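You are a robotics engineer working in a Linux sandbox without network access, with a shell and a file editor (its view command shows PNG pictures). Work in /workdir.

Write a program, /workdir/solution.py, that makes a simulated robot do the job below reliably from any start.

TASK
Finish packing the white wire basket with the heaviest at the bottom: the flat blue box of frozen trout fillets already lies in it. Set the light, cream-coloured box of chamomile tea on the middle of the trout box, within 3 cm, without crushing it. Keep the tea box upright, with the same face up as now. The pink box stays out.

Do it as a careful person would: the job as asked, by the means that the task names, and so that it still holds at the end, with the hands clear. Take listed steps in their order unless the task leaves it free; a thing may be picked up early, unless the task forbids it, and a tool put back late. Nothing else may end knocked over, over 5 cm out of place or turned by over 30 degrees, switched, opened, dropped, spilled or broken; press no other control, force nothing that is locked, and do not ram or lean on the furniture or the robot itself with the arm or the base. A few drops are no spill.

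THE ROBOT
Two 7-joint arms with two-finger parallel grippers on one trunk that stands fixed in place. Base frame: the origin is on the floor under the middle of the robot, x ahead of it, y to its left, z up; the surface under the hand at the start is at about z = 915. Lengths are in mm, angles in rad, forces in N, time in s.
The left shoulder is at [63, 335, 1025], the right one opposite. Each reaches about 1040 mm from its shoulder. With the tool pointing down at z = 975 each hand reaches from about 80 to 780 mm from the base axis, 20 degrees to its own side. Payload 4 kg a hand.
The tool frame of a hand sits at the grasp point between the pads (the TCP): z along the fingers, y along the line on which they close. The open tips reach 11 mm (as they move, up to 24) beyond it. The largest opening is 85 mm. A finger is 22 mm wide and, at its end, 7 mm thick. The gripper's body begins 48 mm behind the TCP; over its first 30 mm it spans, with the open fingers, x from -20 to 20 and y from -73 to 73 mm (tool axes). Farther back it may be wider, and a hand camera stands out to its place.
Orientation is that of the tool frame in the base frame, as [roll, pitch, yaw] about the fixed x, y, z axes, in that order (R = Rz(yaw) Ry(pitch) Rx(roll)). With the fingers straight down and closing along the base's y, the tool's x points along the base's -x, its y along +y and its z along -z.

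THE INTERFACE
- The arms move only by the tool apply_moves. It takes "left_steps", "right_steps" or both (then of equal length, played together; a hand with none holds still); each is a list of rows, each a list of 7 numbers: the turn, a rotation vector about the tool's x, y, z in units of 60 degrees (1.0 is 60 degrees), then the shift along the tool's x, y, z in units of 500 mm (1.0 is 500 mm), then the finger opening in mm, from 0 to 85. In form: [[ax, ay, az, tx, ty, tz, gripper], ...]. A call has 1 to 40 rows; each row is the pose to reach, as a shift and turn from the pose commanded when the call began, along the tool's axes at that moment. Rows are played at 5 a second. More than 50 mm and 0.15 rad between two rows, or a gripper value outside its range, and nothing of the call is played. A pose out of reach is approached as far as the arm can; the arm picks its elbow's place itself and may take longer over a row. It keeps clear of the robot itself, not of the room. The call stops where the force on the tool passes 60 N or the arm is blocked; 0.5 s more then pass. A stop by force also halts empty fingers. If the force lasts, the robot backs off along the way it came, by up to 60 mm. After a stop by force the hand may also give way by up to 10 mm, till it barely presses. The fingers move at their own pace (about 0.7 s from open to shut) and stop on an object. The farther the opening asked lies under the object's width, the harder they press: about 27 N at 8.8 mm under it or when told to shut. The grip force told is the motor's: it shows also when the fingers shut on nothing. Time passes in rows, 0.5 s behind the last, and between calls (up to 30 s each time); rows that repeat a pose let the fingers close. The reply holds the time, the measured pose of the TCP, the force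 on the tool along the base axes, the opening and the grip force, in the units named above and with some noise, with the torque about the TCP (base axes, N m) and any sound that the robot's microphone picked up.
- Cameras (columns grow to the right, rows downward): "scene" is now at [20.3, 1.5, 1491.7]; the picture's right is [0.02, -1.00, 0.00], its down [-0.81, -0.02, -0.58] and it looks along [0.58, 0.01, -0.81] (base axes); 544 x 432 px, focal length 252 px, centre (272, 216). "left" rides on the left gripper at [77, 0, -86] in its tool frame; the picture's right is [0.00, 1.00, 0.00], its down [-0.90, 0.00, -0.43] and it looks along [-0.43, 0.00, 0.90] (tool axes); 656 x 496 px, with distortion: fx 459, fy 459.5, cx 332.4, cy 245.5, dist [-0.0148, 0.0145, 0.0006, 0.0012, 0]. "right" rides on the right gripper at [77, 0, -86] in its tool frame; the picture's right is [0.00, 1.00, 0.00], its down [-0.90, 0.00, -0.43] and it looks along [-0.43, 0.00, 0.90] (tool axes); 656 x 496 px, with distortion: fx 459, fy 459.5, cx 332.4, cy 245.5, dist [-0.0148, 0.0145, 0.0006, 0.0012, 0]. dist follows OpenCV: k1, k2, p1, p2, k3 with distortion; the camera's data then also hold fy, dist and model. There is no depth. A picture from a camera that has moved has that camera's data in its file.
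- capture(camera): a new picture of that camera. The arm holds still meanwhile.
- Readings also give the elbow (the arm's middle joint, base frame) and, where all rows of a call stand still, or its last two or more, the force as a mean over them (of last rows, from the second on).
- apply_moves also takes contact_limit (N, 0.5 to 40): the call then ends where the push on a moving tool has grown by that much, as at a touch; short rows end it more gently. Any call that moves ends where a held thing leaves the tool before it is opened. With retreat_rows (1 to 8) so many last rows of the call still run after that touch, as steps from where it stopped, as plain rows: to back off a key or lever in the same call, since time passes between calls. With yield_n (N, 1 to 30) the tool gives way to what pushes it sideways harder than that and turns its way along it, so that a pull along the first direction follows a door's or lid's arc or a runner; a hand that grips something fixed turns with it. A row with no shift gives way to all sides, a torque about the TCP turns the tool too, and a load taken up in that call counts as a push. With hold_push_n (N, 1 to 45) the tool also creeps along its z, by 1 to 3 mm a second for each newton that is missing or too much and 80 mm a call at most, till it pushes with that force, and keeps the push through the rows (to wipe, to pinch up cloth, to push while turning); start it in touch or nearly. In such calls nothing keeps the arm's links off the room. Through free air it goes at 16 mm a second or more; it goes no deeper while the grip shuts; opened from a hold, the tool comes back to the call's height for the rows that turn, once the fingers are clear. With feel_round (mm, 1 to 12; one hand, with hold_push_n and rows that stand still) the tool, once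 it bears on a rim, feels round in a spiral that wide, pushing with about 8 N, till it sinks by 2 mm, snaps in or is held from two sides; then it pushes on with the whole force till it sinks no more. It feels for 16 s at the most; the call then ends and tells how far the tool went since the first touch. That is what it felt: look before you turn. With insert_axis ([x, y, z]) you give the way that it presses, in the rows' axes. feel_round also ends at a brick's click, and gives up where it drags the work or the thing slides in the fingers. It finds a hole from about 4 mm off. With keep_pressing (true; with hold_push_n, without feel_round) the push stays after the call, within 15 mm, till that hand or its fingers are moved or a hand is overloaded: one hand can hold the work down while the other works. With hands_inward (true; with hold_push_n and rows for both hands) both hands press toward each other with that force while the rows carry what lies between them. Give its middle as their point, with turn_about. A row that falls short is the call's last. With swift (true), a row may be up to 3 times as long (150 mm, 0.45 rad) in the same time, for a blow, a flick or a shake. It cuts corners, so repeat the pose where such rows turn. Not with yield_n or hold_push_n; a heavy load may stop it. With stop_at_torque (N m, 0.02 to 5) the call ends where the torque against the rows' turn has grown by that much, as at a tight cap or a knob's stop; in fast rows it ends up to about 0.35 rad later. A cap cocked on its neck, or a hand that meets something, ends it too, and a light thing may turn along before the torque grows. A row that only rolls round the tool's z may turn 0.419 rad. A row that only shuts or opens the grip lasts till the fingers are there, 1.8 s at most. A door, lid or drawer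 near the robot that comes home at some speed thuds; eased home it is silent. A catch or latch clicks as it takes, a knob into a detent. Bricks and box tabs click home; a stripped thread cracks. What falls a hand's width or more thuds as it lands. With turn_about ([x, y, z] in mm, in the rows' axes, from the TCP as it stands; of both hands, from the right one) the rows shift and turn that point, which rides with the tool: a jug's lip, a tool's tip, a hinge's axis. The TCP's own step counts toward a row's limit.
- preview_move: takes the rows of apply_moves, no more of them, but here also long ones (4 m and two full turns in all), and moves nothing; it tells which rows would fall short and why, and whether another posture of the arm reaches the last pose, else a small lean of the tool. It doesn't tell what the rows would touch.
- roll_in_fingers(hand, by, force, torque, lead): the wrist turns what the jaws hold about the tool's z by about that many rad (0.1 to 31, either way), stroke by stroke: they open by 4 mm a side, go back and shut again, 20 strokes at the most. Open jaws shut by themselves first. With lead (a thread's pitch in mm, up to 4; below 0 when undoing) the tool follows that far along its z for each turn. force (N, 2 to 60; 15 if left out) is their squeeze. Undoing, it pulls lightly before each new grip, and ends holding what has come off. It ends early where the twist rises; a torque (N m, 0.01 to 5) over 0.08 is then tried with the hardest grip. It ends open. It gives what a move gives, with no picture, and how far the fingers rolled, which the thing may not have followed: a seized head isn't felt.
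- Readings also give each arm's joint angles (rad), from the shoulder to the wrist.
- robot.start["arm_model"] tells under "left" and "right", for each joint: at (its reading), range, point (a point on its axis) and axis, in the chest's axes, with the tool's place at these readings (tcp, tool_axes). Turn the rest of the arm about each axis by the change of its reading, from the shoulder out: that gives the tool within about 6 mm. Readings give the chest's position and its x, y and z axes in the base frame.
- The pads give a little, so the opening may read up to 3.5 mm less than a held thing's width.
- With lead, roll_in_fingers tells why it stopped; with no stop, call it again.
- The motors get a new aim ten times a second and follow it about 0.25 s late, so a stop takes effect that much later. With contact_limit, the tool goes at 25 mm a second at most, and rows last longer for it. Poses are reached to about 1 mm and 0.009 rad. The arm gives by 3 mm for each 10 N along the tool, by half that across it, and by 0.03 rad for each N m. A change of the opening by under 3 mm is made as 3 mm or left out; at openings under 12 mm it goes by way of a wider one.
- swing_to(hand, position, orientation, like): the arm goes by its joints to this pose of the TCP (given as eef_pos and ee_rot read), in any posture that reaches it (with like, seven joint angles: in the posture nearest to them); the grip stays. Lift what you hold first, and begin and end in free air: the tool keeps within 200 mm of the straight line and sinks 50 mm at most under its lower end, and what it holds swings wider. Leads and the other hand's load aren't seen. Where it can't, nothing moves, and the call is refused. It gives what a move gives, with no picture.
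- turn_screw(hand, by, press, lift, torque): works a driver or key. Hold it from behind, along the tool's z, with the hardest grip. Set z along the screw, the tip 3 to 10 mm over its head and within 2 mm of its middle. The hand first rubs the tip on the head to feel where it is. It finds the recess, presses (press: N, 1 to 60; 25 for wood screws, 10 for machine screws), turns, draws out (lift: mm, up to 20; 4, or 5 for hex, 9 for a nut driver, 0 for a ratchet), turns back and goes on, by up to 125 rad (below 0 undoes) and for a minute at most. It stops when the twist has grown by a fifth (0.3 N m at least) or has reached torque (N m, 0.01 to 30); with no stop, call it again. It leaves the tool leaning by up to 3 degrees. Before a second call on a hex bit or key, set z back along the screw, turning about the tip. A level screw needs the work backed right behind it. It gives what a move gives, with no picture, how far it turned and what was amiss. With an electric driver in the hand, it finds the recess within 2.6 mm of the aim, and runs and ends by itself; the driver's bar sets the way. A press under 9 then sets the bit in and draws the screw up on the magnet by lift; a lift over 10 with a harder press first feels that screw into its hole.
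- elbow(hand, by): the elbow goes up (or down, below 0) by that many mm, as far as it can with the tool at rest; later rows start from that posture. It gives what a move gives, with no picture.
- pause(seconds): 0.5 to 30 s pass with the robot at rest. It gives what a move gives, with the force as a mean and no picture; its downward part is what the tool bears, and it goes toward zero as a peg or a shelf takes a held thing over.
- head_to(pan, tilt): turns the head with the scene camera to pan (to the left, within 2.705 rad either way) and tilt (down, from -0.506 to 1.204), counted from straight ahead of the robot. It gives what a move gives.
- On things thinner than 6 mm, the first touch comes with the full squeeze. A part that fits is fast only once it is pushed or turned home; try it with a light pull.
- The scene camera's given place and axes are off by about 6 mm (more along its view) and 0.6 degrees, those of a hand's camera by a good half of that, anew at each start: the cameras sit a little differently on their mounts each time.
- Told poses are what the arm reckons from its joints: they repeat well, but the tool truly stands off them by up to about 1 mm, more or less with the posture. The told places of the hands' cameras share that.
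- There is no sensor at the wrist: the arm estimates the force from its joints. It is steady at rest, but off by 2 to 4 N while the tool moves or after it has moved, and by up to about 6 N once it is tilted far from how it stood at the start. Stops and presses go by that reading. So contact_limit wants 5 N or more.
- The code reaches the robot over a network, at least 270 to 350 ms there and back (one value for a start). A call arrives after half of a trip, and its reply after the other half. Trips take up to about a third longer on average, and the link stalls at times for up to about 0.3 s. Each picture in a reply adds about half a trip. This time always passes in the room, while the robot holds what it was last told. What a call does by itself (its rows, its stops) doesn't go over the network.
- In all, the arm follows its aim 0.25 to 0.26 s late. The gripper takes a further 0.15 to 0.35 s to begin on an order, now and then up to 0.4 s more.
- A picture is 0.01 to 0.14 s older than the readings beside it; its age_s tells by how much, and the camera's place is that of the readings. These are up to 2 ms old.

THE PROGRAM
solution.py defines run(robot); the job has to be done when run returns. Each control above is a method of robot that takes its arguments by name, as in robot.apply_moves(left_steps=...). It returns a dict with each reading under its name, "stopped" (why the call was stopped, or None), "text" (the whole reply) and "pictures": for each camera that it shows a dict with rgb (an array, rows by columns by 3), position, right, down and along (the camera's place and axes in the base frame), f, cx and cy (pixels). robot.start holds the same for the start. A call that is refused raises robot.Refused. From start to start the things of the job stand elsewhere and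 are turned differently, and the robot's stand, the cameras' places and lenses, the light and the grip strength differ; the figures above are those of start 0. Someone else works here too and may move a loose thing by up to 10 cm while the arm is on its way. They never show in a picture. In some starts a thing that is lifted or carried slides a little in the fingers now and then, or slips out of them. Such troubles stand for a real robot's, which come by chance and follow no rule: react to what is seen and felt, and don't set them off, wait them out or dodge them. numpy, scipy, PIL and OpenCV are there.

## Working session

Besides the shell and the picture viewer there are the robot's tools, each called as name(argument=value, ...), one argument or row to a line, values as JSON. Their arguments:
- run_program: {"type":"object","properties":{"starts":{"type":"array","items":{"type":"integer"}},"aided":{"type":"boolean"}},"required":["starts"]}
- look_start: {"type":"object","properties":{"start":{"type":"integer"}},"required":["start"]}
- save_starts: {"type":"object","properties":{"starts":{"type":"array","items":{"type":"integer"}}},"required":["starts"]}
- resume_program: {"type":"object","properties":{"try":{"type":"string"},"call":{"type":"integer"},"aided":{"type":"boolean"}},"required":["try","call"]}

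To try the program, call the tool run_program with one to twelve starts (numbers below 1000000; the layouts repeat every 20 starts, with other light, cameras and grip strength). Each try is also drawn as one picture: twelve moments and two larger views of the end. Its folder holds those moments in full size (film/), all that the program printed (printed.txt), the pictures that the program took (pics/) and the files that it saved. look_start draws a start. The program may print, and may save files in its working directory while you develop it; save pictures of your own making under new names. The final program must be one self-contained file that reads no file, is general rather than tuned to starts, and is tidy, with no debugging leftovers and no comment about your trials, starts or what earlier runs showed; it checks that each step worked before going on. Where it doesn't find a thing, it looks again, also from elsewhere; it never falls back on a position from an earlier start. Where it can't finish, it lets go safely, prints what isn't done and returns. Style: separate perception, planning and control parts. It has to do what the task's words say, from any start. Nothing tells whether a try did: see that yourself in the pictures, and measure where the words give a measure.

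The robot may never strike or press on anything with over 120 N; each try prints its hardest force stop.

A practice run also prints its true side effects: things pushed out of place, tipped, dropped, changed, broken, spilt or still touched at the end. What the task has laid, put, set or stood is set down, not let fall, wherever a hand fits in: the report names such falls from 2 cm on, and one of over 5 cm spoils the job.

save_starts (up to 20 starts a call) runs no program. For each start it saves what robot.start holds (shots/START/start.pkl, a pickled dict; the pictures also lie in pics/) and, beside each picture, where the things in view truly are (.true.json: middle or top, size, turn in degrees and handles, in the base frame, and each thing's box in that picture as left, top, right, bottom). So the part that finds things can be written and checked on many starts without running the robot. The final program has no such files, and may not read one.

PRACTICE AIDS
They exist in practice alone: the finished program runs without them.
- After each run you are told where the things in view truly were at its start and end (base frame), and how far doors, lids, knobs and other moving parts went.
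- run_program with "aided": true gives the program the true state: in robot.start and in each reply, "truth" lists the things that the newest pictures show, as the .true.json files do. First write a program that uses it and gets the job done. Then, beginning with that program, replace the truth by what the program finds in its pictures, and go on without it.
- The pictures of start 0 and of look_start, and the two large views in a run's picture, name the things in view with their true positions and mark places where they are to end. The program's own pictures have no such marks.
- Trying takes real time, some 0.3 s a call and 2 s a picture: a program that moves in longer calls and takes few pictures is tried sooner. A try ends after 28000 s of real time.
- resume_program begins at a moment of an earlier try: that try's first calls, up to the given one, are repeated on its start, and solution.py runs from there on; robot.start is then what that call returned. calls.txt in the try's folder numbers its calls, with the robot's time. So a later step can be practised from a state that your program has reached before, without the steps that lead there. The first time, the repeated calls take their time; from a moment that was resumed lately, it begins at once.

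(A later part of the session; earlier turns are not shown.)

```bash
cd /workdir/dev; cat p1_see.py
```

```text
# ---------------------------------------------------------------- perception

def ramp(value, low, high):
    return np.clip((value - low) / (high - low), 0, 1)


class View:
    """An undistorted picture with its camera, and the boxes known to block the view."""

    def __init__(self, picture, blockers=(), offset=0.0):
        self.origin = np.array(picture["position"], float) + offset
        self.axes = np.array([picture[k] for k in ("right", "down", "along")], float)
        self.focal = np.array([picture["f"], picture.get("fy", picture["f"])], float)
        self.middle = np.array([picture["cx"], picture["cy"]], float)
        rgb = np.asarray(picture["rgb"], np.float32)
        self.height, self.width = rgb.shape[:2]
        if picture.get("dist") is not None:
            matrix = np.array([[self.focal[0], 0, self.middle[0]], [0, self.focal[1], self.middle[1]], [0, 0, 1]])
            maps = cv2.initUndistortRectifyMap(matrix, np.array(picture["dist"], float), None, matrix,
                                               (self.width, self.height), cv2.CV_32FC1)
            rgb = cv2.remap(rgb, *maps, cv2.INTER_LINEAR, borderMode=cv2.BORDER_REPLICATE)
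        red, green, blue = cv2.split(cv2.GaussianBlur(rgb, (0, 0), 0.8))
        self.light = (red + green + blue) / 3
        self.clipped = ramp(np.maximum(red, blue), 238, 250)       # overexposed: the hue is lost
        self.channels = cv2.merge([self.light, 2.5 * (red - green), 2.5 * (green - blue)])
        soft = np.log(cv2.GaussianBlur(rgb, (0, 0), 1.3) + 6)
        self.hue = soft[..., :2] - soft[..., 1:]        # log red/green, log green/blue
        self.free = np.zeros((self.height, self.width), np.uint8)
        self.free[4:-4, 4:-4] = 1
        self.hide(blockers)
        self.counter_light, self.counter_hue = self._counter_colour()

    def hide(self, boxes):
        for box in boxes:
            self.free[self.mask(box.corners(), grow=5) > 0] = 0

    def depth(self, points):
        return (points - self.origin) @ self.axes[2]

    def project(self, points):
        local = (points - self.origin) @ self.axes.T
        return self.middle + self.focal * local[..., :2] / np.maximum(local[..., 2:], 5.0)

    def on_plane(self, pixels, z):
        """Where the pixels' rays meet the level plane at height z."""
        flat = (np.asarray(pixels, float) - self.middle) / self.focal
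        rays = flat @ self.axes[:2] + self.axes[2]
        return self.origin + rays * (z - self.origin[2]) / np.minimum(rays[..., 2:], -1e-3)

    def pixels_per_mm(self, point):
        return self.focal[0] / max(self.depth(point), 20.0)

    def outline(self, points):
        return cv2.convexHull(np.clip(self.project(points), -4000, 4000).astype(np.float32))[:, 0]

    def mask(self, points, grow=0):
        """The pixels inside the outline of these points."""
        mask = np.zeros((self.height, self.width), np.uint8)
        outline = np.round(self.outline(points)).astype(np.int32)
        cv2.fillConvexPoly(mask, outline, 1)
        if grow:
            cv2.polylines(mask, [outline], True, int(grow > 0), 2 * abs(grow))
        return mask

    @staticmethod
    def sample(image, pixels):
        pixels = np.asarray(pixels, np.float32)
        grid = pixels.reshape(len(pixels), -1, 2)
        values = cv2.remap(image, grid[..., 0].copy(), grid[..., 1].copy(), cv2.INTER_LINEAR)
        return values.reshape(pixels.shape[:-1] + image.shape[2:])

    def _counter_colour(self):
        """Brightness and hue of the counter, which stand for the light and the colour cast."""
        pixels = np.mgrid[0:self.width:4, 0:self.height:4].reshape(2, -1).T
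        shown = in_work_area(self.on_plane(pixels, COUNTER_Z)) & (self.free[pixels[:, 1], pixels[:, 0]] > 0)
        columns, rows = (pixels[shown] if shown.sum() > 200 else pixels).T
        light = self.light[rows, columns]
        darkest, usual, brightest = np.percentile(light, (5, 60, 97))
        dark = light <= np.clip(0.55 * brightest, darkest, usual)
        return max(float(np.median(light[dark])), 15.0), np.median(self.hue[rows, columns][dark], axis=0)


def in_work_area(points):
    (x_low, x_high), (y_low, y_high) = WORK_AREA
    return (points[..., 0] > x_low) & (points[..., 0] < x_high) & (points[..., 1] > y_low) & (points[..., 1] < y_high)


def colour_map(view, colour):
    """How well each pixel suits "cream", "pink" or "label" (the trout box's pale top), from 0 to 1."""
    red, yellow = np.moveaxis(view.hue - view.counter_hue, -1, 0)
    bright = ramp(view.light / view.counter_light, 1.3, 1.9)
    if colour == "cream":
        return bright * ramp(yellow, 0.03, 0.08) * ramp(yellow, 0.36, 0.28) * ramp(red - yellow, 0.07, 0.02)
    if colour == "pink":
        return bright * ramp(red, 0.04, 0.09) * ramp(red, 0.45, 0.35) * ramp(red - yellow, 0.02, 0.07)
    pale = ramp(view.light / view.counter_light, 1.6, 2.4) * ramp(yellow, 0.09, 0.04) * ramp(red, 0.10, 0.05)
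    return np.maximum(pale, view.clipped).astype(np.float32)


def likeness_map(view, patch):
    """How well each pixel suits the colour found in the patch: 0 if dark, half if only as bright, else 1."""
    hue, light = np.median(view.hue[patch], axis=0), np.median(view.light[patch])
    same_hue = ramp(np.linalg.norm(view.hue - hue, axis=-1), 0.14, 0.05)
    floor = min(max(0.35 * light, 1.15 * view.counter_light), 0.6 * light)
    return ((0.5 + 0.5 * same_hue) * ramp(view.light, floor, floor + 0.2 * light)).astype(np.float32)


@dataclass(frozen=True)
class Sighting:
    box: Box
    support: float      # share of the unhidden outline that lies on an edge in the picture
    fill: float         # how well the top face has the box's colour
    shown: float        # share of the outline that is in the picture and unhidden

    @property
    def merit(self):
        return self.support + 0.5 * self.fill


def face_corners(box, top_only):
    corners = box.corners()
    return corners[CORNER_SIGNS[:, 2] > 0] if top_only else corners


def fit_region(view, likeness, box, top_only, yaws):
    """Slide and turn a standing box till its outline covers the most pixels of its colour."""
    shrink = max(1, int(view.pixels_per_mm(box.centre) * 2))
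    gain = ((likeness - 0.4) * view.free)[::shrink, ::shrink]
    mask = np.zeros(gain.shape, np.uint8)
    offsets = face_corners(replace(box, centre=np.zeros(3), axes=np.eye(3)), top_only)

    def covered(x, y, yaw):
        cos, sin = np.cos(yaw), np.sin(yaw)
        corners = offsets @ [[cos, sin, 0], [-sin, cos, 0], [0, 0, 1]] + [x, y, box.centre[2]]
        outline = np.round(view.outline(corners) * 8 / shrink).astype(np.int32)
        left, top = np.maximum(outline.min(axis=0) // 8, 0)
        right, bottom = np.maximum(outline.max(axis=0) // 8 + 2, 0)
        mask[top:bottom, left:right] = 0
        cv2.fillConvexPoly(mask, outline, 1, shift=3)
        return float((gain[top:bottom, left:right] * mask[top:bottom, left:right]).sum())

    def climb(pose, steps):
        best = covered(*pose)
        for step in steps:
            for _ in range(8):
                trials = pose + np.vstack([np.eye(3), -np.eye(3)]) * [step, step, step / 60]
                scores = [covered(*trial) for trial in trials]
                if max(scores) <= best:
                    break
                best, pose = max(scores), trials[np.argmax(scores)]
        return best, pose

    rough = sorted((climb(np.array([*box.centre[:2], yaw]), (12, 5)) for yaw in yaws), key=lambda r: -r[0])
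    poses = [climb(pose, (2.5, 1))[1] for _, pose in rough[:2]]
    return [Box(np.array([x, y, box.centre[2]]), turn("z", yaw), box.size) for x, y, yaw in poses]


def edge_samples(view, box, top_only):
    """Points on the box's outline, in its own axes, with the outward normal of each in the picture."""
    half = box.size / 2
    eye = box.inward(view.origin)
    centre = view.project(face_corners(box, top_only).mean(axis=0))
    points, normals = [], []
    for axis, signs in itertools.product(range(3), itertools.product((-1, 1), repeat=2)):
        others = [a for a in range(3) if a != axis]
        facing = [eye[a] * s > half[a] for a, s in zip(others, signs)]
        if not (axis < 2 and signs[1] > 0 if top_only else facing[0] != facing[1]):
            continue
        ends = np.zeros((2, 3))
        ends[:, axis] = -half[axis], half[axis]
        ends[:, others] = half[others] * signs
        start, end = view.project(box.outward(ends))
        length = np.linalg.norm(end - start)
        if length < 6:
            continue
        normal = np.array([end[1] - start[1], start[0] - end[0]]) / length
        shares = np.linspace(0.08, 0.92, int(np.clip(length / 4, 3, 30)))[:, None]
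        points.append(ends[0] + shares * (ends[1] - ends[0]))
        normals.append(np.tile(normal * np.sign(normal @ (start - centre)), (len(shares), 1)))
    if not points:
        return np.zeros((0, 3)), np.zeros((0, 2))
    return np.vstack(points), np.vstack(normals)


def find_edges(view, likeness, pixels, normals, reach):
    """Along each normal, the offset of the best step out of the box's colour, and its strength."""
    steps = np.arange(-reach - 3, reach + 3.1, 1.0)
    tangents = normals[:, ::-1] * [1, -1]
    grid = (pixels[:, None, None] + steps[:, None, None] * normals[:, None, None]
            + np.array([-2.0, 0.0, 2.0])[:, None] * tangents[:, None, None])
    colour = view.sample(view.channels, grid).mean(axis=2)
    like = view.sample(likeness, grid).mean(axis=2)
    slope = np.linalg.norm(colour[:, 2:] - colour[:, :-2], axis=-1)
    inner = slope[:, 2:-2]
    peaked = (inner >= slope[:, 1:-3]) & (inner >= slope[:, 3:-1])
    score = peaked * np.sqrt(inner) * (0.15 + like[:, :-6]) * (1.3 - like[:, 6:])
    best = np.argmax(score * (1 - 0.3 * (steps[3:-3] / reach) ** 2), axis=1)
    rows = np.arange(len(pixels))
    before, peak, after = (slope[rows, best + k] for k in (1, 2, 3))
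    between = 0.5 * (before - after) / np.minimum(before - 2 * peak + after, -1e-6)
    return steps[3:-3][best] + np.clip(between, -0.5, 0.5), peak * peaked[rows, best] * (like[rows, best] > 0.1)


def fit_edges(view, likeness, box, slack, reaches, top_only=False):
    """Draw the box's outline onto the picture's edges.

    slack gives how far the box may shift along and turn about each of its own axes;
    reaches are the search widths in pixels, one for each round.
    """
    slack = np.array(slack, float)
    least_edge = max(7.0, 0.2 * view.counter_light)

    def moved(change):
        return Box(box.outward(change[:3] * slack[:3]),
                   box.axes @ Rotation.from_rotvec(change[3:] * slack[3:]).as_matrix(), box.size)

    change = np.zeros(6)
    for reach in reaches:
        points, normals = edge_samples(view, moved(change), top_only)
        if len(points) < 12:
            return None
        pixels = view.project(moved(change).outward(points))
        unhidden = view.sample(view.free, pixels) > 0
        if unhidden.sum() < 12:
            return None
        points, normals, pixels = points[unhidden], normals[unhidden], pixels[unhidden]
        offsets, strength = find_edges(view, likeness, pixels, normals, reach)
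        targets, found = pixels + offsets[:, None] * normals, strength > least_edge

        def misses(change):
            return ((view.project(moved(change).outward(points)) - targets) * normals).sum(axis=1)

        for scale in (reach / 2, reach / 4, reach / 8 + 0.4):
            miss = misses(change)
            slopes = np.stack([(misses(change + 1e-3 * e) - miss) / 1e-3 for e in np.eye(6)], axis=1)
            weighted = slopes.T * found / (1 + (miss / scale) ** 2) / 4
            change = change - np.linalg.solve(weighted @ slopes + np.eye(6), weighted @ miss + change)
    result = moved(change)
    inside = (view.mask(face_corners(result, True), grow=-2) & view.free) > 0
    if not inside.any():
        return None
    tolerance = 1.0 + 0.4 * view.pixels_per_mm(result.centre)
    return Sighting(result, float(np.mean(found & (np.abs(misses(change)) < tolerance))),
                    float(likeness[inside].mean()), float(unhidden.mean()))


def colour_blobs(view, suits, z, width, area):
    """The patches of a colour that are about wide and large enough for a box's top at height z."""
    scale = view.focal[0] / max(view.origin[2] - z, 60.0)
    kernel = cv2.getStructuringElement(cv2.MORPH_ELLIPSE, (int(width * scale * 0.1) * 2 + 1,) * 2)
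    solid = cv2.morphologyEx((suits > 0.5).astype(np.uint8) & view.free, cv2.MORPH_OPEN, kernel)
    count, labels, stats, middles = cv2.connectedComponentsWithStats(solid)
    blobs = []
    for k in range(1, count):
        point = view.on_plane(middles[k], z)
        share = stats[k, cv2.CC_STAT_AREA] / view.pixels_per_mm(point) ** 2 / area
        if in_work_area(point) and 0.2 < share < 5:
            blobs.append((abs(np.log(share)), k, point))
    return [(labels == k, point) for _, k, point in sorted(blobs)[:5]]


STANDING_SLACK = (30, 30, 3, 1e-4, 1e-4, 0.4)
SEARCH_YAWS = np.arange(6) * np.pi / 6


def fit_standing(view, likeness, guess, top_only=False, yaws=SEARCH_YAWS):
    """The best fit near the guess for a box that stands level at the guess's height."""
    scale = view.pixels_per_mm(guess.centre)
    reaches = [int(np.clip(mm * scale, 2, 14)) for mm in (7, 5, 3, 2)]
    fits = [fit_edges(view, likeness, box, STANDING_SLACK, reaches, top_only)
            for box in fit_region(view, likeness, guess, top_only, yaws)]
    return max(filter(None, fits), key=lambda s: s.merit, default=None)


def fit_blobs(view, suits, stances):
    """A fit to each patch that suits, for each stance: the (size, foot height) that the box may have."""
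    size, foot = stances[0]
    for patch, _ in colour_blobs(view, suits, foot + size[2], min(size), size[0] * size[1]):
        likeness = likeness_map(view, patch)
        middle = np.argwhere(patch).mean(axis=0)[::-1]
        for size, foot in stances:
            x, y, _ = view.on_plane(middle, foot + 0.7 * size[2])
            yield fit_standing(view, likeness, Box.standing(x, y, foot, 0.0, size))


def find_plain_box(view, colour, stances, plausible):
    """The best sighting of a box of one colour. An overexposed one has to show it by its shape."""
    suits = colour_map(view, colour)
    for suits, least_support in ((suits, 0.6), (np.maximum(suits, view.clipped), 0.85)):
        good = [s for s in fit_blobs(view, suits, stances)
                if s and s.support > least_support and s.fill > 0.7 and s.shown > 0.6 and plausible(s.box)]
        if good:
            return max(good, key=lambda s: s.merit - print_share(view, s.box))
    return None


def find_trout(view):
    """The trout box, by its pale label with dark print."""
    likeness = colour_map(view, "label")
    smear = 12 * view.focal[0] / (view.origin[2] - TROUT_TOP)
    smooth = cv2.GaussianBlur(likeness, (0, 0), smear)
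    sightings = []
    for _, (x, y, _) in colour_blobs(view, smooth, TROUT_TOP, TROUT_SIZE[0], TROUT_SIZE[0] * TROUT_SIZE[1]):
        guess = Box.standing(x, y, TROUT_TOP - TROUT_SIZE[2], 0.0, TROUT_SIZE)
        sightings.append(fit_standing(view, likeness, guess, top_only=True))
    good = [s for s in sightings if s and s.support > 0.45 and s.fill > 0.6 and s.shown > 0.6]
    return max(good, key=lambda s: s.merit, default=None)


def track_trout(view, trout):
    """The trout box near its known place, also when all but one of its corners are hidden."""
    sighting = fit_standing(view, colour_map(view, "label"), trout, True, [trout.yaw])
    if not sighting or sighting.support < 0.85 or sighting.fill < 0.55:
        return None
    return sighting if view.sample(view.free, view.project(face_corners(sighting.box, True))).any() else None


def find_basket(views, trout):
    """The basket round the trout box: the pose that lays its wire frames on thin bright lines."""
    half = np.array(BASKET_SIZE[:2]) / 2 - WIRE / 2
    run = np.linspace(-0.8, 0.8, 24)[:, None]
    ring = np.vstack([half * (run * np.eye(2)[k] + sign * np.eye(2)[1 - k]) for k in (0, 1) for sign in (-1, 1)])
    frames = np.vstack([np.c_[ring, np.full(len(ring), COUNTER_Z + z)] for z in (WIRE / 2, BASKET_SIZE[2] - WIRE / 2)])
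    play = half[0] - TROUT_SIZE[0] / 2
    shifts = np.array(list(itertools.product(np.arange(-play, play, 3), np.arange(-9, 10, 1.5), [0.0])))
    yaws = trout.yaw + np.radians(np.arange(-3, 4))
    middles = np.array([trout.centre * [1, 1, 0] + shifts @ turn("z", yaw).T for yaw in yaws])
    scores = np.zeros(middles.shape[:2])
    for view in views:
        width = int(WIRE * view.pixels_per_mm(trout.centre + 120 * UP)) * 2 + 3
        lines = cv2.morphologyEx(view.light, cv2.MORPH_TOPHAT, np.ones((width, width), np.uint8))
        lines = cv2.GaussianBlur(np.minimum(lines / view.counter_light, 1.5), (0, 0), 1.0) * view.free
        for k, yaw in enumerate(yaws):
            points = middles[k][:, None] + frames @ turn("z", yaw).T
            scores[k] += view.sample(lines, view.project(points)).mean(axis=1) / len(views)
    k, n = np.unravel_index(scores.argmax(), scores.shape)
    if scores[k, n] < 1.5 * np.median(scores):
        return None
    return Box.standing(*middles[k, n, :2], COUNTER_Z, yaws[k], BASKET_SIZE)


def mount_error(sightings):
    """The hand camera's offset from its told place, in the tool's axes.

    sightings are (tool axes, trout box) from opposite headings: a sideways offset
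    turns with the tool while the box stays, and the height of the box is known.
    """
    equations = np.vstack([np.c_[np.eye(3)[:, :2], -axes] for axes, _ in sightings])
    seen = np.concatenate([box.centre - (TROUT_TOP - TROUT_SIZE[2] / 2) * UP for _, box in sightings])
    return np.linalg.lstsq(equations, seen, rcond=None)[0][2:]


def print_share(view, box):
    """The share of the box's top face that is covered by print."""
    scale = view.pixels_per_mm(box.centre)
    face = (view.mask(face_corners(box, True), grow=-int(3 * scale + 2)) & view.free) > 0
    if not face.any():
        return 0.0
    width = int(3 * scale) * 2 + 3
    strokes = cv2.morphologyEx(view.light, cv2.MORPH_BLACKHAT, np.ones((width, width), np.uint8))
    return float(np.mean(strokes[face] > 0.15 * np.median(view.light[face])))


HELD_SLACK = (6, 3, 12, 0.015, 0.2, 0.015)
SWINGS = 0.2 * np.array([0, 1, -1, 2, -2, 3, -3, 4, -4, 5, -5, 6, -6])


def track_held(view, expected, pivot):
    """The tea box between the pads, where it may have sunk, or swung about the pivot, since it was last seen."""
    patch = (view.mask(face_corners(replace(expected, size=expected.size * [0.6, 0.6, 1]), True)) & view.free) > 0
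    if not patch.any():
        return None
    likeness = likeness_map(view, patch)
    best = None
    for swing, sunk in itertools.product(SWINGS, (0, 9, 18, 27)):
        turned = Rotation.from_rotvec(swing * expected.axes[:, 1]).as_matrix()
        guess = expected.shifted(-pivot).carried_by(pivot - sunk * UP, turned)
        sighting = fit_edges(view, likeness, guess, HELD_SLACK, (24, 14, 8, 4))
        if sighting and (best is None or sighting.merit > best.merit + 0.02):
            best = sighting
        if best and best.support > 0.92:
            break
    return best if best and best.support > 0.65 and best.fill > 0.7 else None
```

```bash
cd /workdir/dev; cat p3_plan.py; cat p4_ctl.py
```

```text
# ---------------------------------------------------------------- planning

OPEN = 85.0
GRIP_UNDER = 3.0                # the opening asked lies this far under the box's width: a light hold
DRAG_OPENING = 45.0
TRAVEL_Z = BASKET_TOP + 80.0    # at this height the hand and a held box clear everything
STANDOFF = 24.0                 # fingertips over the box for the last look
LEAST_CLEARANCE = 5.0
CAMERA_PLACE = np.array([77.0, 0.0, -86.0])
CAMERA_AXES = np.array([[0.0, 1.0, 0.0], [-0.90, 0.0, -0.43], [-0.43, 0.0, 0.90]])
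HAND_BODY = [Box.spanning((-24, -40, -75), (24, 40, -48)),      # palm
             Box.spanning((-39, -39, -150), (39, 39, -75)),     # gripper housing
             Box.spanning((-58, -16, -116), (-35, 16, -72)),    # connector
             Box.spanning((62, -16, -120), (108, 16, -78)),     # camera
             Box.spanning((-47, -50, -180), (92, 50, -140))]    # wrist


@dataclass(frozen=True)
class Pose:
    """A pose of the tool with its closing line level.

    heading is the way that the camera looks, counted on through full turns;
    lean tips the wrist toward the camera's side.
    """
    position: np.ndarray
    heading: float
    lean: float = 0.0

    @property
    def axes(self):
        return turn("z", self.heading) @ np.diag([-1.0, 1.0, -1.0]) @ turn("y", -self.lean)

    def shifted(self, shift):
        return replace(self, position=self.position + shift)

    def at_height(self, z):
        return self.shifted((z - self.position[2]) * UP)

    def toward(self, other, share):
        return Pose(self.position + share * (other.position - self.position),
                    self.heading + share * (other.heading - self.heading),
                    self.lean + share * (other.lean - self.lean))

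    def carries(self, box):
        return box.carried_by(self.position, self.axes)

    def sees(self, box):
        return box.seen_from(self.position, self.axes)


def tip_reach(opening):
    """How far the fingertips stand beyond the TCP."""
    return 24.0 - 13.0 * (opening / 85.0) ** 2.4


def finger_boxes(opening, margin=0.0):
    """The pads and their links, in the tool's axes."""
    gap, tip = opening / 2, tip_reach(opening)
    one_side = [((-11, gap, tip - 38), (11, gap + 7.5, tip)),
                ((-14, gap + 5, tip - 50), (14, gap + 16, tip - 24)),
                ((-20, gap, -95), (20, 0.45 * gap + 55, tip - 43))]
    boxes = [Box.spanning(np.array(low) - margin, np.array(high) + margin) for low, high in one_side]
    return boxes + [replace(box, centre=box.centre * [1, -1, 1]) for box in boxes]


def surface_points(boxes):
    return np.vstack([box.surface(9.0) for box in boxes])


class Arm:
    """What the left arm reaches with its elbow up."""

    def __init__(self, start):
        points = np.array(start["arm_model"]["left"]["point"])
        shoulder, elbow, wrist = points[1], points[3], points[5]
        self.shoulder = shoulder + start["chest position"]
        self.upper = np.linalg.norm(elbow - shoulder)
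        self.fore = np.linalg.norm(wrist - elbow)
        self.hand = np.linalg.norm(start["arm_model"]["left"]["tcp"] - wrist)

    def bearing(self, point):
        return float(np.arctan2(point[1] - self.shoulder[1], point[0] - self.shoulder[0]))

    def unwound(self, pose):
        """The same pose with its heading in the last joint's one turn."""
        middle = self.bearing(pose.position) + np.pi
        return replace(pose, heading=middle + wrap(pose.heading - middle))

    def posture(self, pose):
        """Rough joint angles for the pose, or None beyond the arm's length."""
        along = pose.axes[:, 2]
        span = pose.position - self.hand * along - self.shoulder
        length = np.linalg.norm(span)
        if not 0.5 * self.upper < length < self.upper + self.fore - 15:
            return None
        bearing, rise = np.arctan2(span[1], span[0]), np.arcsin(span[2] / length)
        at_shoulder = np.arccos((self.upper ** 2 + length ** 2 - self.fore ** 2) / (2 * self.upper * length))
        at_wrist = np.arccos((self.fore ** 2 + length ** 2 - self.upper ** 2) / (2 * self.fore * length))
        forearm = np.cos(rise - at_wrist) * level(bearing) + np.sin(rise - at_wrist) * UP
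        return [-bearing, np.pi / 2 - rise - at_shoulder, 0.0, at_shoulder + at_wrist, 0.0,
                np.arccos(forearm @ along), np.pi + bearing - pose.heading]

    def reaches(self, pose):
        joints = self.posture(pose)
        return joints is not None and joints[3] < 2.45 and joints[5] < 1.98 and abs(joints[6]) < 2.8


@dataclass(frozen=True)
class Layout:
    """The things that the hand has to keep clear of."""
    trout: Box
    basket: Box
    pink: Box = None

    def obstacles(self):
        x, y, z = self.basket.size / 2
        out, wide, rise = BASKET_HANDLE
        spans = [((-x, y - WIRE, -z), (x, y, z)), ((x - WIRE, -y, -z), (x, y, z)),
                 ((x - WIRE, -wide / 2, -z), (x + out, wide / 2, z + rise))]
        parts = [Box.spanning(*span) for span in spans]
        parts += [replace(part, centre=-part.centre) for part in parts]
        boxes = [part.carried_by(self.basket.centre, self.basket.axes) for part in parts] + [self.trout]
        return boxes + ([self.pink] if self.pink else [])

    def in_basket(self, point):
        return bool((np.abs(self.basket.inward(point))[:2] < self.basket.size[:2] / 2).all())

    def support_under(self, point):
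        if (np.abs(self.trout.inward(point))[:2] < self.trout.size[:2] / 2).all():
            return TROUT_TOP
        return COUNTER_Z + WIRE * self.in_basket(point)

    def with_trout(self, trout):
        """The layout after the basket has gone along with the trout box to this place."""
        turned = turn("z", wrap(trout.yaw - self.trout.yaw, np.pi))
        moved = Box(np.append(trout.centre[:2], self.trout.centre[2]), turned @ self.trout.axes, self.trout.size)
        basket = self.basket.seen_from(self.trout.centre, self.trout.axes).carried_by(moved.centre, moved.axes)
        return replace(self, trout=moved, basket=basket)


@dataclass(frozen=True)
class Move:
    """A pose at a thing, and the free way from it up to travel height."""
    pose: Pose
    way_out: list


def plan_setting(held, point, heading):
    """The pose that stands the held box level, with the middle of its foot on the point."""
    pose = Pose(np.array(point, float), heading, float(np.arctan2(-held.axes[0, 2], -held.axes[2, 2])))
    box = pose.carries(held)
    return pose.shifted(point - np.append(box.centre[:2], box.foot))


class Planner:
    def __init__(self, arm, layout, margin=LEAST_CLEARANCE):
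        self.arm, self.layout, self.margin = arm, layout, margin
        self.obstacles = layout.obstacles()
        self.body = surface_points(HAND_BODY)
        self.open_hand = np.vstack([self.body, surface_points(finger_boxes(OPEN))])

    def clearance(self, pose, points):
        """Least distance from the obstacles. They stand on the counter, so it only grows on the way up."""
        placed = pose.position + points @ pose.axes.T
        return min([placed[:, 2].min() - COUNTER_Z] + [box.distance(placed).min() for box in self.obstacles])

    def way_out(self, pose, points, least_rise=60):
        """Straight up as far as the arm reaches, then by the shortest clear line to travel height."""
        top = pose
        while top.position[2] < TRAVEL_Z:
            higher = top.at_height(min(top.position[2] + 10, TRAVEL_Z))
            if not self.arm.reaches(higher):
                break
            top = higher
        else:
            return [top]
        if top.position[2] < pose.position[2] + least_rise:
            return None
        for radius, angle in itertools.product((40, 80, 120, 170, 220), np.arange(16) * np.pi / 8):
            via = top.shifted(radius * level(angle)).at_height(TRAVEL_Z)
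            if self.arm.reaches(via) and all(self.clearance(top.toward(via, share), points) > self.margin + 5
                                             for share in np.linspace(0, 1, 12)):
                return [top, via]
        return None

    def loaded_hand(self, held):
        return np.vstack([self.open_hand, held.surface(9.0)])

    def grasp(self, tea, least=0.0):
        """The plainest hold across the tea box that is in reach, clear, and allows setting it down.

        The pads go over the box's middle, where its weight cannot swing it.
        """
        options = []
        for side, lean, depth in itertools.product((0, np.pi), (0, -0.13, 0.13, -0.26, 0.26), (24, 17)):
            pose = self.arm.unwound(Pose(tea.centre + (tea.size[2] / 2 - depth) * UP, tea.yaw + side, lean))
            cost = 5 * abs(lean) + (24 - depth) / 3 + 0.3 * abs(pose.heading - np.pi)
            options.append((cost, pose))
        best, best_cost = None, np.inf
        for cost, pose in sorted(options, key=lambda option: option[0]):
            if cost >= best_cost or not self.arm.reaches(pose):
                continue
            held = pose.sees(tea)
            clearance = self.clearance(pose, self.open_hand)
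            cost += max(self.margin + 13 - clearance, 0) / 3
            if clearance < max(self.margin, least) or cost >= best_cost or held.distance(self.body).min() < 8:
                continue
            way_out = self.way_out(pose, self.loaded_hand(held))
            if way_out and self.placing(held):
                best, best_cost = Move(pose, way_out), cost
        return best

    def setting(self, held, point, yaw):
        """Setting the held box on the point with its length along the yaw, one way round or the other."""
        for heading in wrap(yaw, np.pi) + np.array([np.pi, 0.0]):
            pose = self.arm.unwound(plan_setting(held, point, heading))
            if self.arm.reaches(pose) and self.clearance(pose, self.open_hand) > LEAST_CLEARANCE - 2:
                way_out = self.way_out(pose, self.loaded_hand(held))
                if way_out:
                    return Move(pose, way_out)
        return None

    def placing(self, held):
        """Setting the held box on the middle of the trout box, lengthwise in the basket."""
        return self.setting(held, np.append(self.layout.trout.centre[:2], TROUT_TOP), self.layout.basket.yaw)

    def drag_goals(self, tea):
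        """Shifts that bring a hemmed-in or far tea box to where it can be taken, shortest first."""
        if self.layout.in_basket(tea.centre):
            yield (self.layout.trout.centre - tea.centre) * [1, 1, 0]
            return
        skin = replace(tea, size=tea.size - [0, 0, 10]).surface(9.0)

        def gap(shift):
            return min(box.distance(skin + shift).min() for box in self.obstacles)

        nearest_x = min(tea.centre[0], self.layout.basket.corners()[:, 0].min() + 60)
        for length in (30, 50, 75, 100, 140, 190):
            for shift in sorted((length * level(k * np.pi / 8) for k in range(16)), key=lambda s: -gap(s)):
                if (tea.centre[0] + shift[0] > nearest_x - 1
                        and all(gap(share * shift) > min(gap(0.0) - 1, 12) for share in np.linspace(0.1, 1, 10))
                        and self.grasp(tea.shifted(shift), self.margin + 10)):
                    yield shift

    def drag(self, tea):
        """A touch with the fingertips on the box's top, and the shift to slide it by."""
        hand = np.vstack([self.body, surface_points(finger_boxes(DRAG_OPENING))])
        for shift in self.drag_goals(tea):
            direction = np.arctan2(shift[1], shift[0])
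            touch = tea.centre + tea.size[2] / 2 * UP - 12 * level(direction)
            for lean, side in itertools.product((0.3, 0.55), (1, -1)):
                pose = self.arm.unwound(Pose(touch, direction + np.pi * (side > 0), side * lean))
                pose = pose.shifted(-pose.axes @ [11 * side, 0, tip_reach(DRAG_OPENING)])
                poses = [pose.shifted(share * shift) for share in np.linspace(0, 1, 6)]
                if all(self.arm.reaches(p) and self.clearance(p, hand) > self.margin for p in poses):
                    ways = [self.way_out(p, hand) for p in (poses[0], poses[-1])]
                    if all(ways):
                        return Move(poses[0], ways[0]), Move(poses[-1], ways[1])
        return None


def plan_look(arm, box, heading, any_heading=True):
    """A pose at travel height from which the hand camera shows the whole box between the fingers."""
    inward = -level(arm.bearing(box.centre))
    swings = (0, 0.5, -0.5, 1, -1, 1.5, -1.5, 2, -2, 2.5, -2.5) if any_heading else (0, 0.2, -0.2, 0.4, -0.4)
    for swing, pull in itertools.product(swings, range(0, 281, 20)):
        position = box.centre - 30 * level(heading + swing) + pull * inward
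        pose = arm.unwound(Pose(position, heading + swing).at_height(TRAVEL_Z))
        right, down, along = CAMERA_AXES @ (pose.sees(box).corners() - CAMERA_PLACE).T
        framed = (np.abs(right) < 0.55 * along) & (down > -0.46 * along)
        unhidden = (down < 0.15 * along) | ((np.abs(right) < 0.28 * along) & (down < 0.42 * along))
        if arm.reaches(pose) and (framed & unhidden).all():
            return pose
    return None


# ---------------------------------------------------------------- control

ROW_TURN = 0.12
MOST_ROWS = 40


class Hand:
    """Moves one hand along poses and keeps its readings."""

    def __init__(self, robot, side):
        self.robot, self.side = robot, side
        self.reading = robot.start
        self.opening = OPEN
        self.aim = self._as_pose(0.0)
        self.aim_axes = self.axes

    @property
    def position(self):
        return np.array(self.reading[self.side + "_eef_pos"], float)

    @property
    def axes(self):
        return Rotation.from_euler("xyz", self.reading[self.side + "_ee_rot"]).as_matrix()

    @property
    def width(self):
        return self.reading[self.side + "_grip_width"]

    @property
    def squeeze(self):
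        return self.reading[self.side + "_grip_force"]

    def _as_pose(self, near_heading):
        axes = self.axes
        heading = near_heading + wrap(np.arctan2(-axes[0, 1], axes[1, 1]) - near_heading)
        return Pose(self.position, heading, float(np.arctan2(axes[:, 2] @ level(heading), -axes[2, 2])))

    def _note(self, reading, asked):
        """Take in a reply; asked are the poses of the call. Tells whether the last was reached."""
        self.reading = reading
        misses = [np.linalg.norm(pose.position - self.position)
                  + 100 * Rotation.from_matrix(pose.axes.T @ self.axes).magnitude() for pose in asked]
        reached = not reading["stopped"] and misses[-1] < 8
        if reached and "out of reach" not in reading["text"]:
            self.aim, self.aim_axes = asked[-1], asked[-1].axes
        else:
            self.aim, self.aim_axes = self._as_pose(asked[int(np.argmin(misses))].heading), self.axes
        return reached

    def _play(self, poses, **options):
        rows = [[*Rotation.from_matrix(self.aim_axes.T @ pose.axes).as_rotvec() / (np.pi / 3),
                 *(pose.position - self.aim.position) @ self.aim_axes / 500, self.opening] for pose in poses]
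        steps = {self.side + "_steps": np.array(rows).tolist()}
        return self._note(self.robot.apply_moves(**steps, **options), [self.aim] + poses)

    def _rows(self, waypoints, step):
        """Poses along the waypoints, no more than step apart, eased at the ends of long steps."""
        poses, last = [], self.aim
        for goal in waypoints:
            count = max(np.linalg.norm(goal.position - last.position) / step,
                        abs(goal.heading - last.heading) / ROW_TURN + abs(goal.lean - last.lean) / ROW_TURN)
            ease = [0.35, 0.7] if step > 8 and count > 2 else []
            paces = ease + [1.0] * int(np.ceil(max(count - 2 * sum(ease), 0.1))) + ease[::-1]
            poses += [last.toward(goal, share) for share in np.cumsum(paces) / sum(paces)]
            last = goal
        return poses

    def move(self, waypoints, step=30.0, contact=None):
        """Go through the waypoints; with contact, stop at a push of that size. Tells whether it arrived."""
        poses = self._rows(waypoints, step)
        options = {"contact_limit": contact} if contact else {}
        while poses:
            count = 1
            while count < min(len(poses), MOST_ROWS) and abs(poses[count].heading - self.aim.heading) < 2.7:
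                count += 1
            if not self._play(poses[:count], **options):
                return False
            poses = poses[count:]
        return True

    def swing(self, pose, joints):
        """Go by the joints to the pose, in the posture nearest to the given one."""
        try:
            reading = self.robot.swing_to(hand=self.side, position=pose.position.tolist(), like=list(map(float, joints)),
                                          orientation=Rotation.from_matrix(pose.axes).as_euler("xyz").tolist())
        except self.robot.Refused:
            return False
        return self._note(reading, [pose])

    def set_opening(self, opening):
        self.opening = float(opening)
        self._play([self.aim] * 4)

    def holds(self, width):
        return self.opening < width and self.squeeze > 1.5 and abs(self.width - width) < 6
```

```bash
cd /workdir/dev; cat p5_job.py
```

```text
# ---------------------------------------------------------------- the job

READY = Pose(np.array([330.0, 230.0, 1210.0]), 0.5)
ASIDE = Pose(np.array([330.0, 440.0, 1200.0]), 1.2)
RIGHT_PARK = Pose(np.array([250.0, -560.0, 1200.0]), -2.0)
RIGHT_PARK_JOINTS = [-0.9, 0.0, 0.0, 1.4, 0.0, 1.75, 2.0]
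HEAD_POSES = [(0.0, 1.0), (-0.35, 0.95), (0.35, 0.95), (0.0, 0.8)]
SEARCH_SPOTS = [(x, y) for x, ys in ((300, (-260, -60, 140, 340)), (480, (340, 140, -60, -220))) for y in ys]
TEA_STANCES = [(TEA_SIZE, COUNTER_Z), (TEA_SIZE, TROUT_TOP), (TEA_SIZE[::-1], COUNTER_Z), (TEA_SIZE[::-1], TROUT_TOP)]
CENTRED = 20.0          # the tea box counts as on the middle within this distance
LEAST_DEPTH = 3.0       # a box whose top has slid down to this near the TCP is taken anew
FAR_DOUBT = 40.0        # a sighting from the head may be off by this much
ATTEMPTS = 12


class Unfinished(Exception):
    """The job cannot be completed; the message tells what is in the way."""


def level_distance(one, other):
    return float(np.linalg.norm((one.centre - other.centre)[:2]))


def yaw_between(one, other):
    return wrap(other.yaw - one.yaw, np.pi)


class Job:
    def __init__(self, robot):
        self.robot = robot
        self.hand = Hand(robot, "left")
        self.arm = Arm(robot.start)
        self.mount = np.zeros(3)            # the hand camera's offset, in the tool's axes
        self.head = None
        self.margin = LEAST_CLEARANCE
        self.layout = None
        self.layout_sure = False
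        self.tea = None                     # where the tea box was last seen standing
        self.held = None                    # the tea box in the tool's axes, while it is held

    @property
    def planner(self):
        return Planner(self.arm, self.layout, self.margin)

    def carry_out(self):
        self.clear_view()
        for _ in range(ATTEMPTS):
            if not self.layout_sure or self.trout_seen_elsewhere():
                self.find_layout()
            self.find_tea()
            if self.tea_is_placed():
                self.travel(READY)
                return
            if self.pick():
                self.place()
        raise Unfinished("the attempts are used up")

    # -- looking

    def hand_view(self, hide_fingers=True):
        picture = self.robot.capture(camera="left")["pictures"]["left"]
        view = View(picture, offset=self.hand.axes @ self.mount)
        if hide_fingers:
            view.hide(self.fingers())
        return view

    def fingers(self):
        return [self.in_room(box) for box in finger_boxes(self.hand.width, margin=3.0)]

    def in_room(self, box):
        return box.carried_by(self.hand.position, self.hand.axes)

    def scene_views(self):
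        """One picture after another from the head, each from another head pose."""
        for head in HEAD_POSES:
            if head != self.head:
                self.robot.head_to(pan=head[0], tilt=head[1])
                self.head = head
            yield View(self.robot.capture(camera="scene")["pictures"]["scene"])

    def search_views(self):
        """One picture after another from the hand, each over another part of the counter."""
        for x, y in SEARCH_SPOTS:
            pose = plan_look(self.arm, Box.standing(x, y, COUNTER_Z, 0.0, TEA_SIZE), self.hand.aim.heading)
            if pose:
                self.travel(pose)
                yield self.hand_view()

    def all_views(self):
        yield from self.scene_views()
        self.travel(ASIDE)
        yield from self.scene_views()
        yield from self.search_views()

    def look_at(self, box, heading, any_heading=True):
        pose = plan_look(self.arm, box, heading, any_heading)
        if pose is None:
            return None
        self.travel(pose)
        return self.hand_view()

    def trout_in(self, view):
        if self.tea:
            view.hide([self.tea])
        return find_trout(view)

    def find_layout(self):
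        """Find the trout box from afar, then measure it and the basket from above."""
        for view in self.all_views():
            rough = self.trout_in(view)
            if rough and self.measure_layout(rough.box):
                self.layout_sure = True
                return
        raise Unfinished("the trout box in its basket was not found")

    def measure_layout(self, rough):
        """Look from two opposite headings, which also trues up the hand camera."""
        views, sightings = [], []
        for heading in wrap(rough.yaw, np.pi) + np.array([0.2, np.pi]):
            view = self.look_at(rough, heading, any_heading=False)
            sighting = view and self.trout_in(view)
            if not sighting:
                return False
            views.append(view)
            sightings.append((self.hand.axes, sighting.box))
        error = mount_error(sightings)
        if np.linalg.norm(error[:2]) > 13:
            return False
        self.mount = self.mount + error
        for view, (axes, _) in zip(views, sightings):
            view.origin = view.origin + axes @ error
        trout = sightings[-1][1].shifted(self.hand.axes @ error)
        basket = find_basket(views, trout)
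        if basket:
            self.layout = Layout(trout, basket, self.layout and self.layout.pink)
        return bool(basket)

    def trout_seen_elsewhere(self):
        sighting = self.trout_in(next(self.scene_views()))
        near = sighting and level_distance(sighting.box, self.layout.trout) < self.layout.basket.size[1]
        return near and self.note_trout(sighting, FAR_DOUBT)

    def note_trout(self, sighting, least):
        """Take over a sighting of the trout box if it lies at least so far off. Tells whether it did."""
        trout = self.layout.trout
        moved = bool(sighting) and max(level_distance(sighting.box, trout),
                                       trout.size[0] * abs(yaw_between(sighting.box, trout))) > least
        if moved:
            self.layout = self.layout.with_trout(sighting.box)
        return moved

    def pink_in(self, view):
        return find_plain_box(view, "pink", [(PINK_SIZE, COUNTER_Z)], lambda box: not self.layout.in_basket(box.centre))

    def note_pink(self, sighting, doubt, shift=0.0):
        if sighting:
            pink = replace(sighting.box.shifted(shift), size=sighting.box.size + 2 * doubt)
            self.layout = replace(self.layout, pink=pink)

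    def tea_in(self, view):
        def supported(box):
            return abs(box.foot - self.layout.support_under(box.centre)) < 12

        sighting = find_plain_box(view, "cream", TEA_STANCES, supported)
        return sighting and sighting.box

    def find_tea(self):
        """Find the tea box from afar, then measure it from above; that also trues up the pink box's place."""
        for view in self.all_views():
            seen, pink = self.tea_in(view), self.pink_in(view)
            self.note_pink(pink, 12.0)
            rough, self.tea = seen or self.tea, None
            close_view = rough and self.measure_tea(rough)
            if not close_view:
                continue
            if seen and level_distance(seen, self.tea) < 25:
                self.note_pink(pink, 5.0, (self.tea.centre - seen.centre) * [1, 1, 0])
            self.note_pink(self.pink_in(close_view), 2.0)
            if self.layout.in_basket(self.tea.centre):
                self.note_trout(self.trout_in(close_view), 0.0)
            return
        raise Unfinished("the tea box was not found standing on the counter or on the trout box")

    def measure_tea(self, rough):
        """Look down on the tea box. Returns the view if it shows it."""
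        move = self.planner.grasp(rough) if rough.size[0] == TEA_SIZE[0] else None
        view = self.look_at(rough, move.pose.heading if move else self.hand.aim.heading)
        self.tea = view and self.tea_in(view)
        if not self.tea:
            return None
        if self.tea.size[2] != TEA_SIZE[2] or print_share(view, self.tea) > 0.02:
            raise Unfinished("the tea box has fallen over")
        return view

    def tea_is_placed(self):
        return abs(self.tea.foot - TROUT_TOP) < 10 and level_distance(self.tea, self.layout.trout) < CENTRED

    def check_hold(self):
        """Feel and look whether the box is still held, and how it lies in the fingers. Returns the view, or None."""
        if not self.hand.holds(TEA_SIZE[1]):
            self.held = None
            return None
        view = self.hand_view(hide_fingers=False)
        sighting = track_held(view, self.in_room(self.held), self.hand.position)
        if sighting:
            self.held = sighting.box.seen_from(self.hand.position, self.hand.axes)
        return view

    def held_well(self):
        """Whether the box hangs level, with the pads near the middle of its sides."""
        along, _, height = self.held.inward(np.zeros(3))
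        return abs(along) < 10 and height < self.held.size[2] / 2 - LEAST_DEPTH and self.in_room(self.held).tilt < 0.2

    # -- moving

    def clear_view(self):
        """Raise both hands, park the right one and bring the left arm into its working posture."""
        right = Hand(self.robot, "right")
        for hand, pose, joints in ((right, RIGHT_PARK, RIGHT_PARK_JOINTS), (self.hand, READY, self.arm.posture(READY))):
            if hand.position[2] < pose.position[2] - 15:
                hand.move([hand.aim.at_height(pose.position[2])])
            if not hand.swing(pose, joints):
                hand.move([pose])

    def travel(self, pose):
        """Go to a pose at travel height. Tells whether it got there without losing the box."""
        if self.hand.move([pose], step=22.0 if self.held else 35.0):
            return True
        if self.held and not self.hand.holds(TEA_SIZE[1]):
            return False
        if self.hand.reading["stopped"]:
            self.rise()
        if not (self.hand.swing(pose, self.arm.posture(pose)) or self.hand.move([pose], step=10.0, contact=10.0)):
            raise Unfinished("the arm cannot get to where it has to go")
        return True

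    def descend(self, waypoints, step=10.0, contact=7.0):
        """Go down under guard; a stop that does not come again at the same place was no obstacle."""
        for waypoint in waypoints:
            stopped_at = None
            while not self.hand.move([waypoint], step=step, contact=contact):
                if self.held and not self.hand.holds(TEA_SIZE[1]):
                    return False
                if stopped_at is not None and np.linalg.norm(self.hand.position - stopped_at) < 4:
                    return False
                stopped_at = self.hand.position
        return True

    def rise(self):
        """Back up to travel height by a clear way."""
        pose = self.hand.aim
        if pose.position[2] > TRAVEL_Z - 3:
            return True
        planner = self.layout and self.planner
        way = planner and planner.way_out(pose, planner.loaded_hand(self.held) if self.held else planner.open_hand, 0)
        return self.hand.move(way or [pose.at_height(TRAVEL_Z)], step=20.0)

    def let_go(self):
        if self.held:
            self.tea, self.held = self.in_room(self.held), None
        self.hand.set_opening(OPEN)
        if self.hand.width < OPEN - 5:
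            self.hand.set_opening(OPEN)
        self.rise()

    def come_down(self, move, height):
        """From travel height to so high over the move's pose."""
        if not self.travel(move.way_out[-1]):
            return False
        return self.descend(move.way_out[-2::-1] + [move.pose.shifted(height * UP)])

    def blocked(self):
        """After a touch where none was planned: back off, look anew and keep a wider berth."""
        self.margin = min(self.margin + 4, 17)
        self.layout_sure = False
        self.let_go()
        return False

    # -- the steps

    def pick(self):
        """Take the tea box and lift it to travel height. Tells whether it is held well there."""
        move = self.planner.grasp(self.tea)
        if move is None:
            self.slide_free()
            return False
        height = self.tea.top + STANDOFF + tip_reach(OPEN) - move.pose.position[2]
        if not self.come_down(move, height):
            return self.blocked()
        pose = self.line_up(move.pose, height)
        if pose is None:
            self.rise()
            return False
        if not self.descend([pose], step=5.0, contact=6.0):
            return self.blocked()
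        if not self.grip():
            self.let_go()
            return False
        if self.hand.move([pose.shifted(20 * UP)], step=7.0):
            self.rise()
        if not self.check_hold():
            self.let_go()
            return False
        if not self.held_well():
            self.put_back()
            return False
        return True

    def line_up(self, pose, height):
        """Follow the box from just above till two looks agree. Returns the pose to take it in, or None."""
        for _ in range(3):
            seen = self.tea_in(self.hand_view())
            if not seen or seen.size[2] != self.tea.size[2]:
                return None
            shift, turned = level_distance(seen, self.tea), yaw_between(self.tea, seen)
            position = seen.centre + turn("z", turned) @ (pose.position - self.tea.centre)
            pose = replace(pose, position=position, heading=pose.heading + turned)
            self.tea, planner = seen, self.planner
            if shift > 12 or abs(turned) > 0.2 or planner.clearance(pose, planner.open_hand) < self.margin - 3:
                return None
            if shift > 1.5 or abs(turned) > 0.02:
                self.hand.move([pose.shifted(height * UP)], step=5.0)
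            if shift < 4 and abs(turned) < 0.04:
                return pose
        return None

    def grip(self):
        """Close lightly on the box. Tells whether it lies well between the pads."""
        self.hand.set_opening(TEA_SIZE[1] - GRIP_UNDER)
        if self.hand.squeeze < 3:
            self.hand.set_opening(self.hand.opening - 3)
        self.held = self.hand.aim.sees(self.tea)
        return bool(self.check_hold()) and self.held_well()

    def slide_free(self):
        """Slide a hemmed-in or far tea box along by a light touch on its top."""
        drag = self.planner.drag(self.tea)
        if drag is None:
            raise Unfinished("the hand finds no room to take the tea box")
        start, end = drag
        self.hand.set_opening(DRAG_OPENING)
        if self.come_down(start, 12.0) and not self.hand.move([start.pose.shifted(-8 * UP)], step=1.2, contact=5.0):
            z = self.hand.aim.position[2] - 1.0
            if abs(z - start.pose.position[2]) < 7:
                self.hand.move([start.pose.at_height(z), end.pose.at_height(z)], step=4.0, contact=14.0)
        self.hand.move([self.hand.aim.shifted(25 * UP)], step=8.0)
        self.rise()
        self.let_go()

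    def place(self):
        """Carry the box over the trout box, set it down there and let go."""
        for _ in range(4):
            move = self.planner.placing(self.held)
            if move is None:
                break
            self.travel(move.way_out[-1])
            view = self.check_hold()
            if not view:
                return self.let_go()
            if self.trout_has_moved(view):
                continue
            middle = np.append(self.layout.trout.centre[:2], TROUT_TOP)
            if self.set_down(move, middle) or not self.held:
                return self.let_go()
            self.rise()
        self.layout_sure = False
        return self.put_back()

    def trout_has_moved(self, view):
        view.hide([self.in_room(self.held), *self.fingers()])
        sighting = track_trout(view, self.layout.trout)
        return self.note_trout(sighting, 6.0) if sighting else self.trout_seen_elsewhere()

    def set_down(self, move, point):
        """Lower the held box till its foot rests on the point. Tells whether it does."""
        heading = move.pose.heading
        self.come_down(replace(move, pose=plan_setting(self.held, point, heading)), 22.0)
        touches = 0
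        for _ in range(6):
            if not self.check_hold():
                return False
            gap = self.in_room(self.held).foot - point[2]
            if gap > 35:
                return False
            if gap < (2, 4, 10, 20)[touches]:
                return True
            goal = plan_setting(self.held, point, heading)
            if gap > 12 and not self.hand.move([goal.shifted(7 * UP)], step=3.0, contact=6.0):
                continue
            if not self.hand.move([goal.shifted(-5 * UP)], step=1.2, contact=5.0):
                touches = min(touches + 1, 3)
        return False

    def put_back(self):
        """Set the held box down where it was taken from."""
        self.rise()
        point = np.append(self.tea.centre[:2], self.layout.support_under(self.tea.centre))
        move = self.planner.setting(self.held, point, self.tea.yaw)
        if move is None or not self.set_down(move, point) and self.held:
            self.hand.move([self.hand.aim.at_height(COUNTER_Z)], step=3.0, contact=6.0)
        self.let_go()

    def withdraw(self):
        """Leave nothing held and the hand clear."""
        try:
            if self.held:
                self.put_back()
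            else:
                self.let_go()
        except (Unfinished, self.robot.Refused) as trouble:
            print(f"The hand could not be cleared: {trouble}.")


def run(robot):
    job = Job(robot)
    try:
        job.carry_out()
        print("Done: the tea box stands on the middle of the trout box.")
    except (Unfinished, robot.Refused) as trouble:
        job.withdraw()
        print(f"Not done: the tea box does not stand on the middle of the trout box, as {trouble}.")
```

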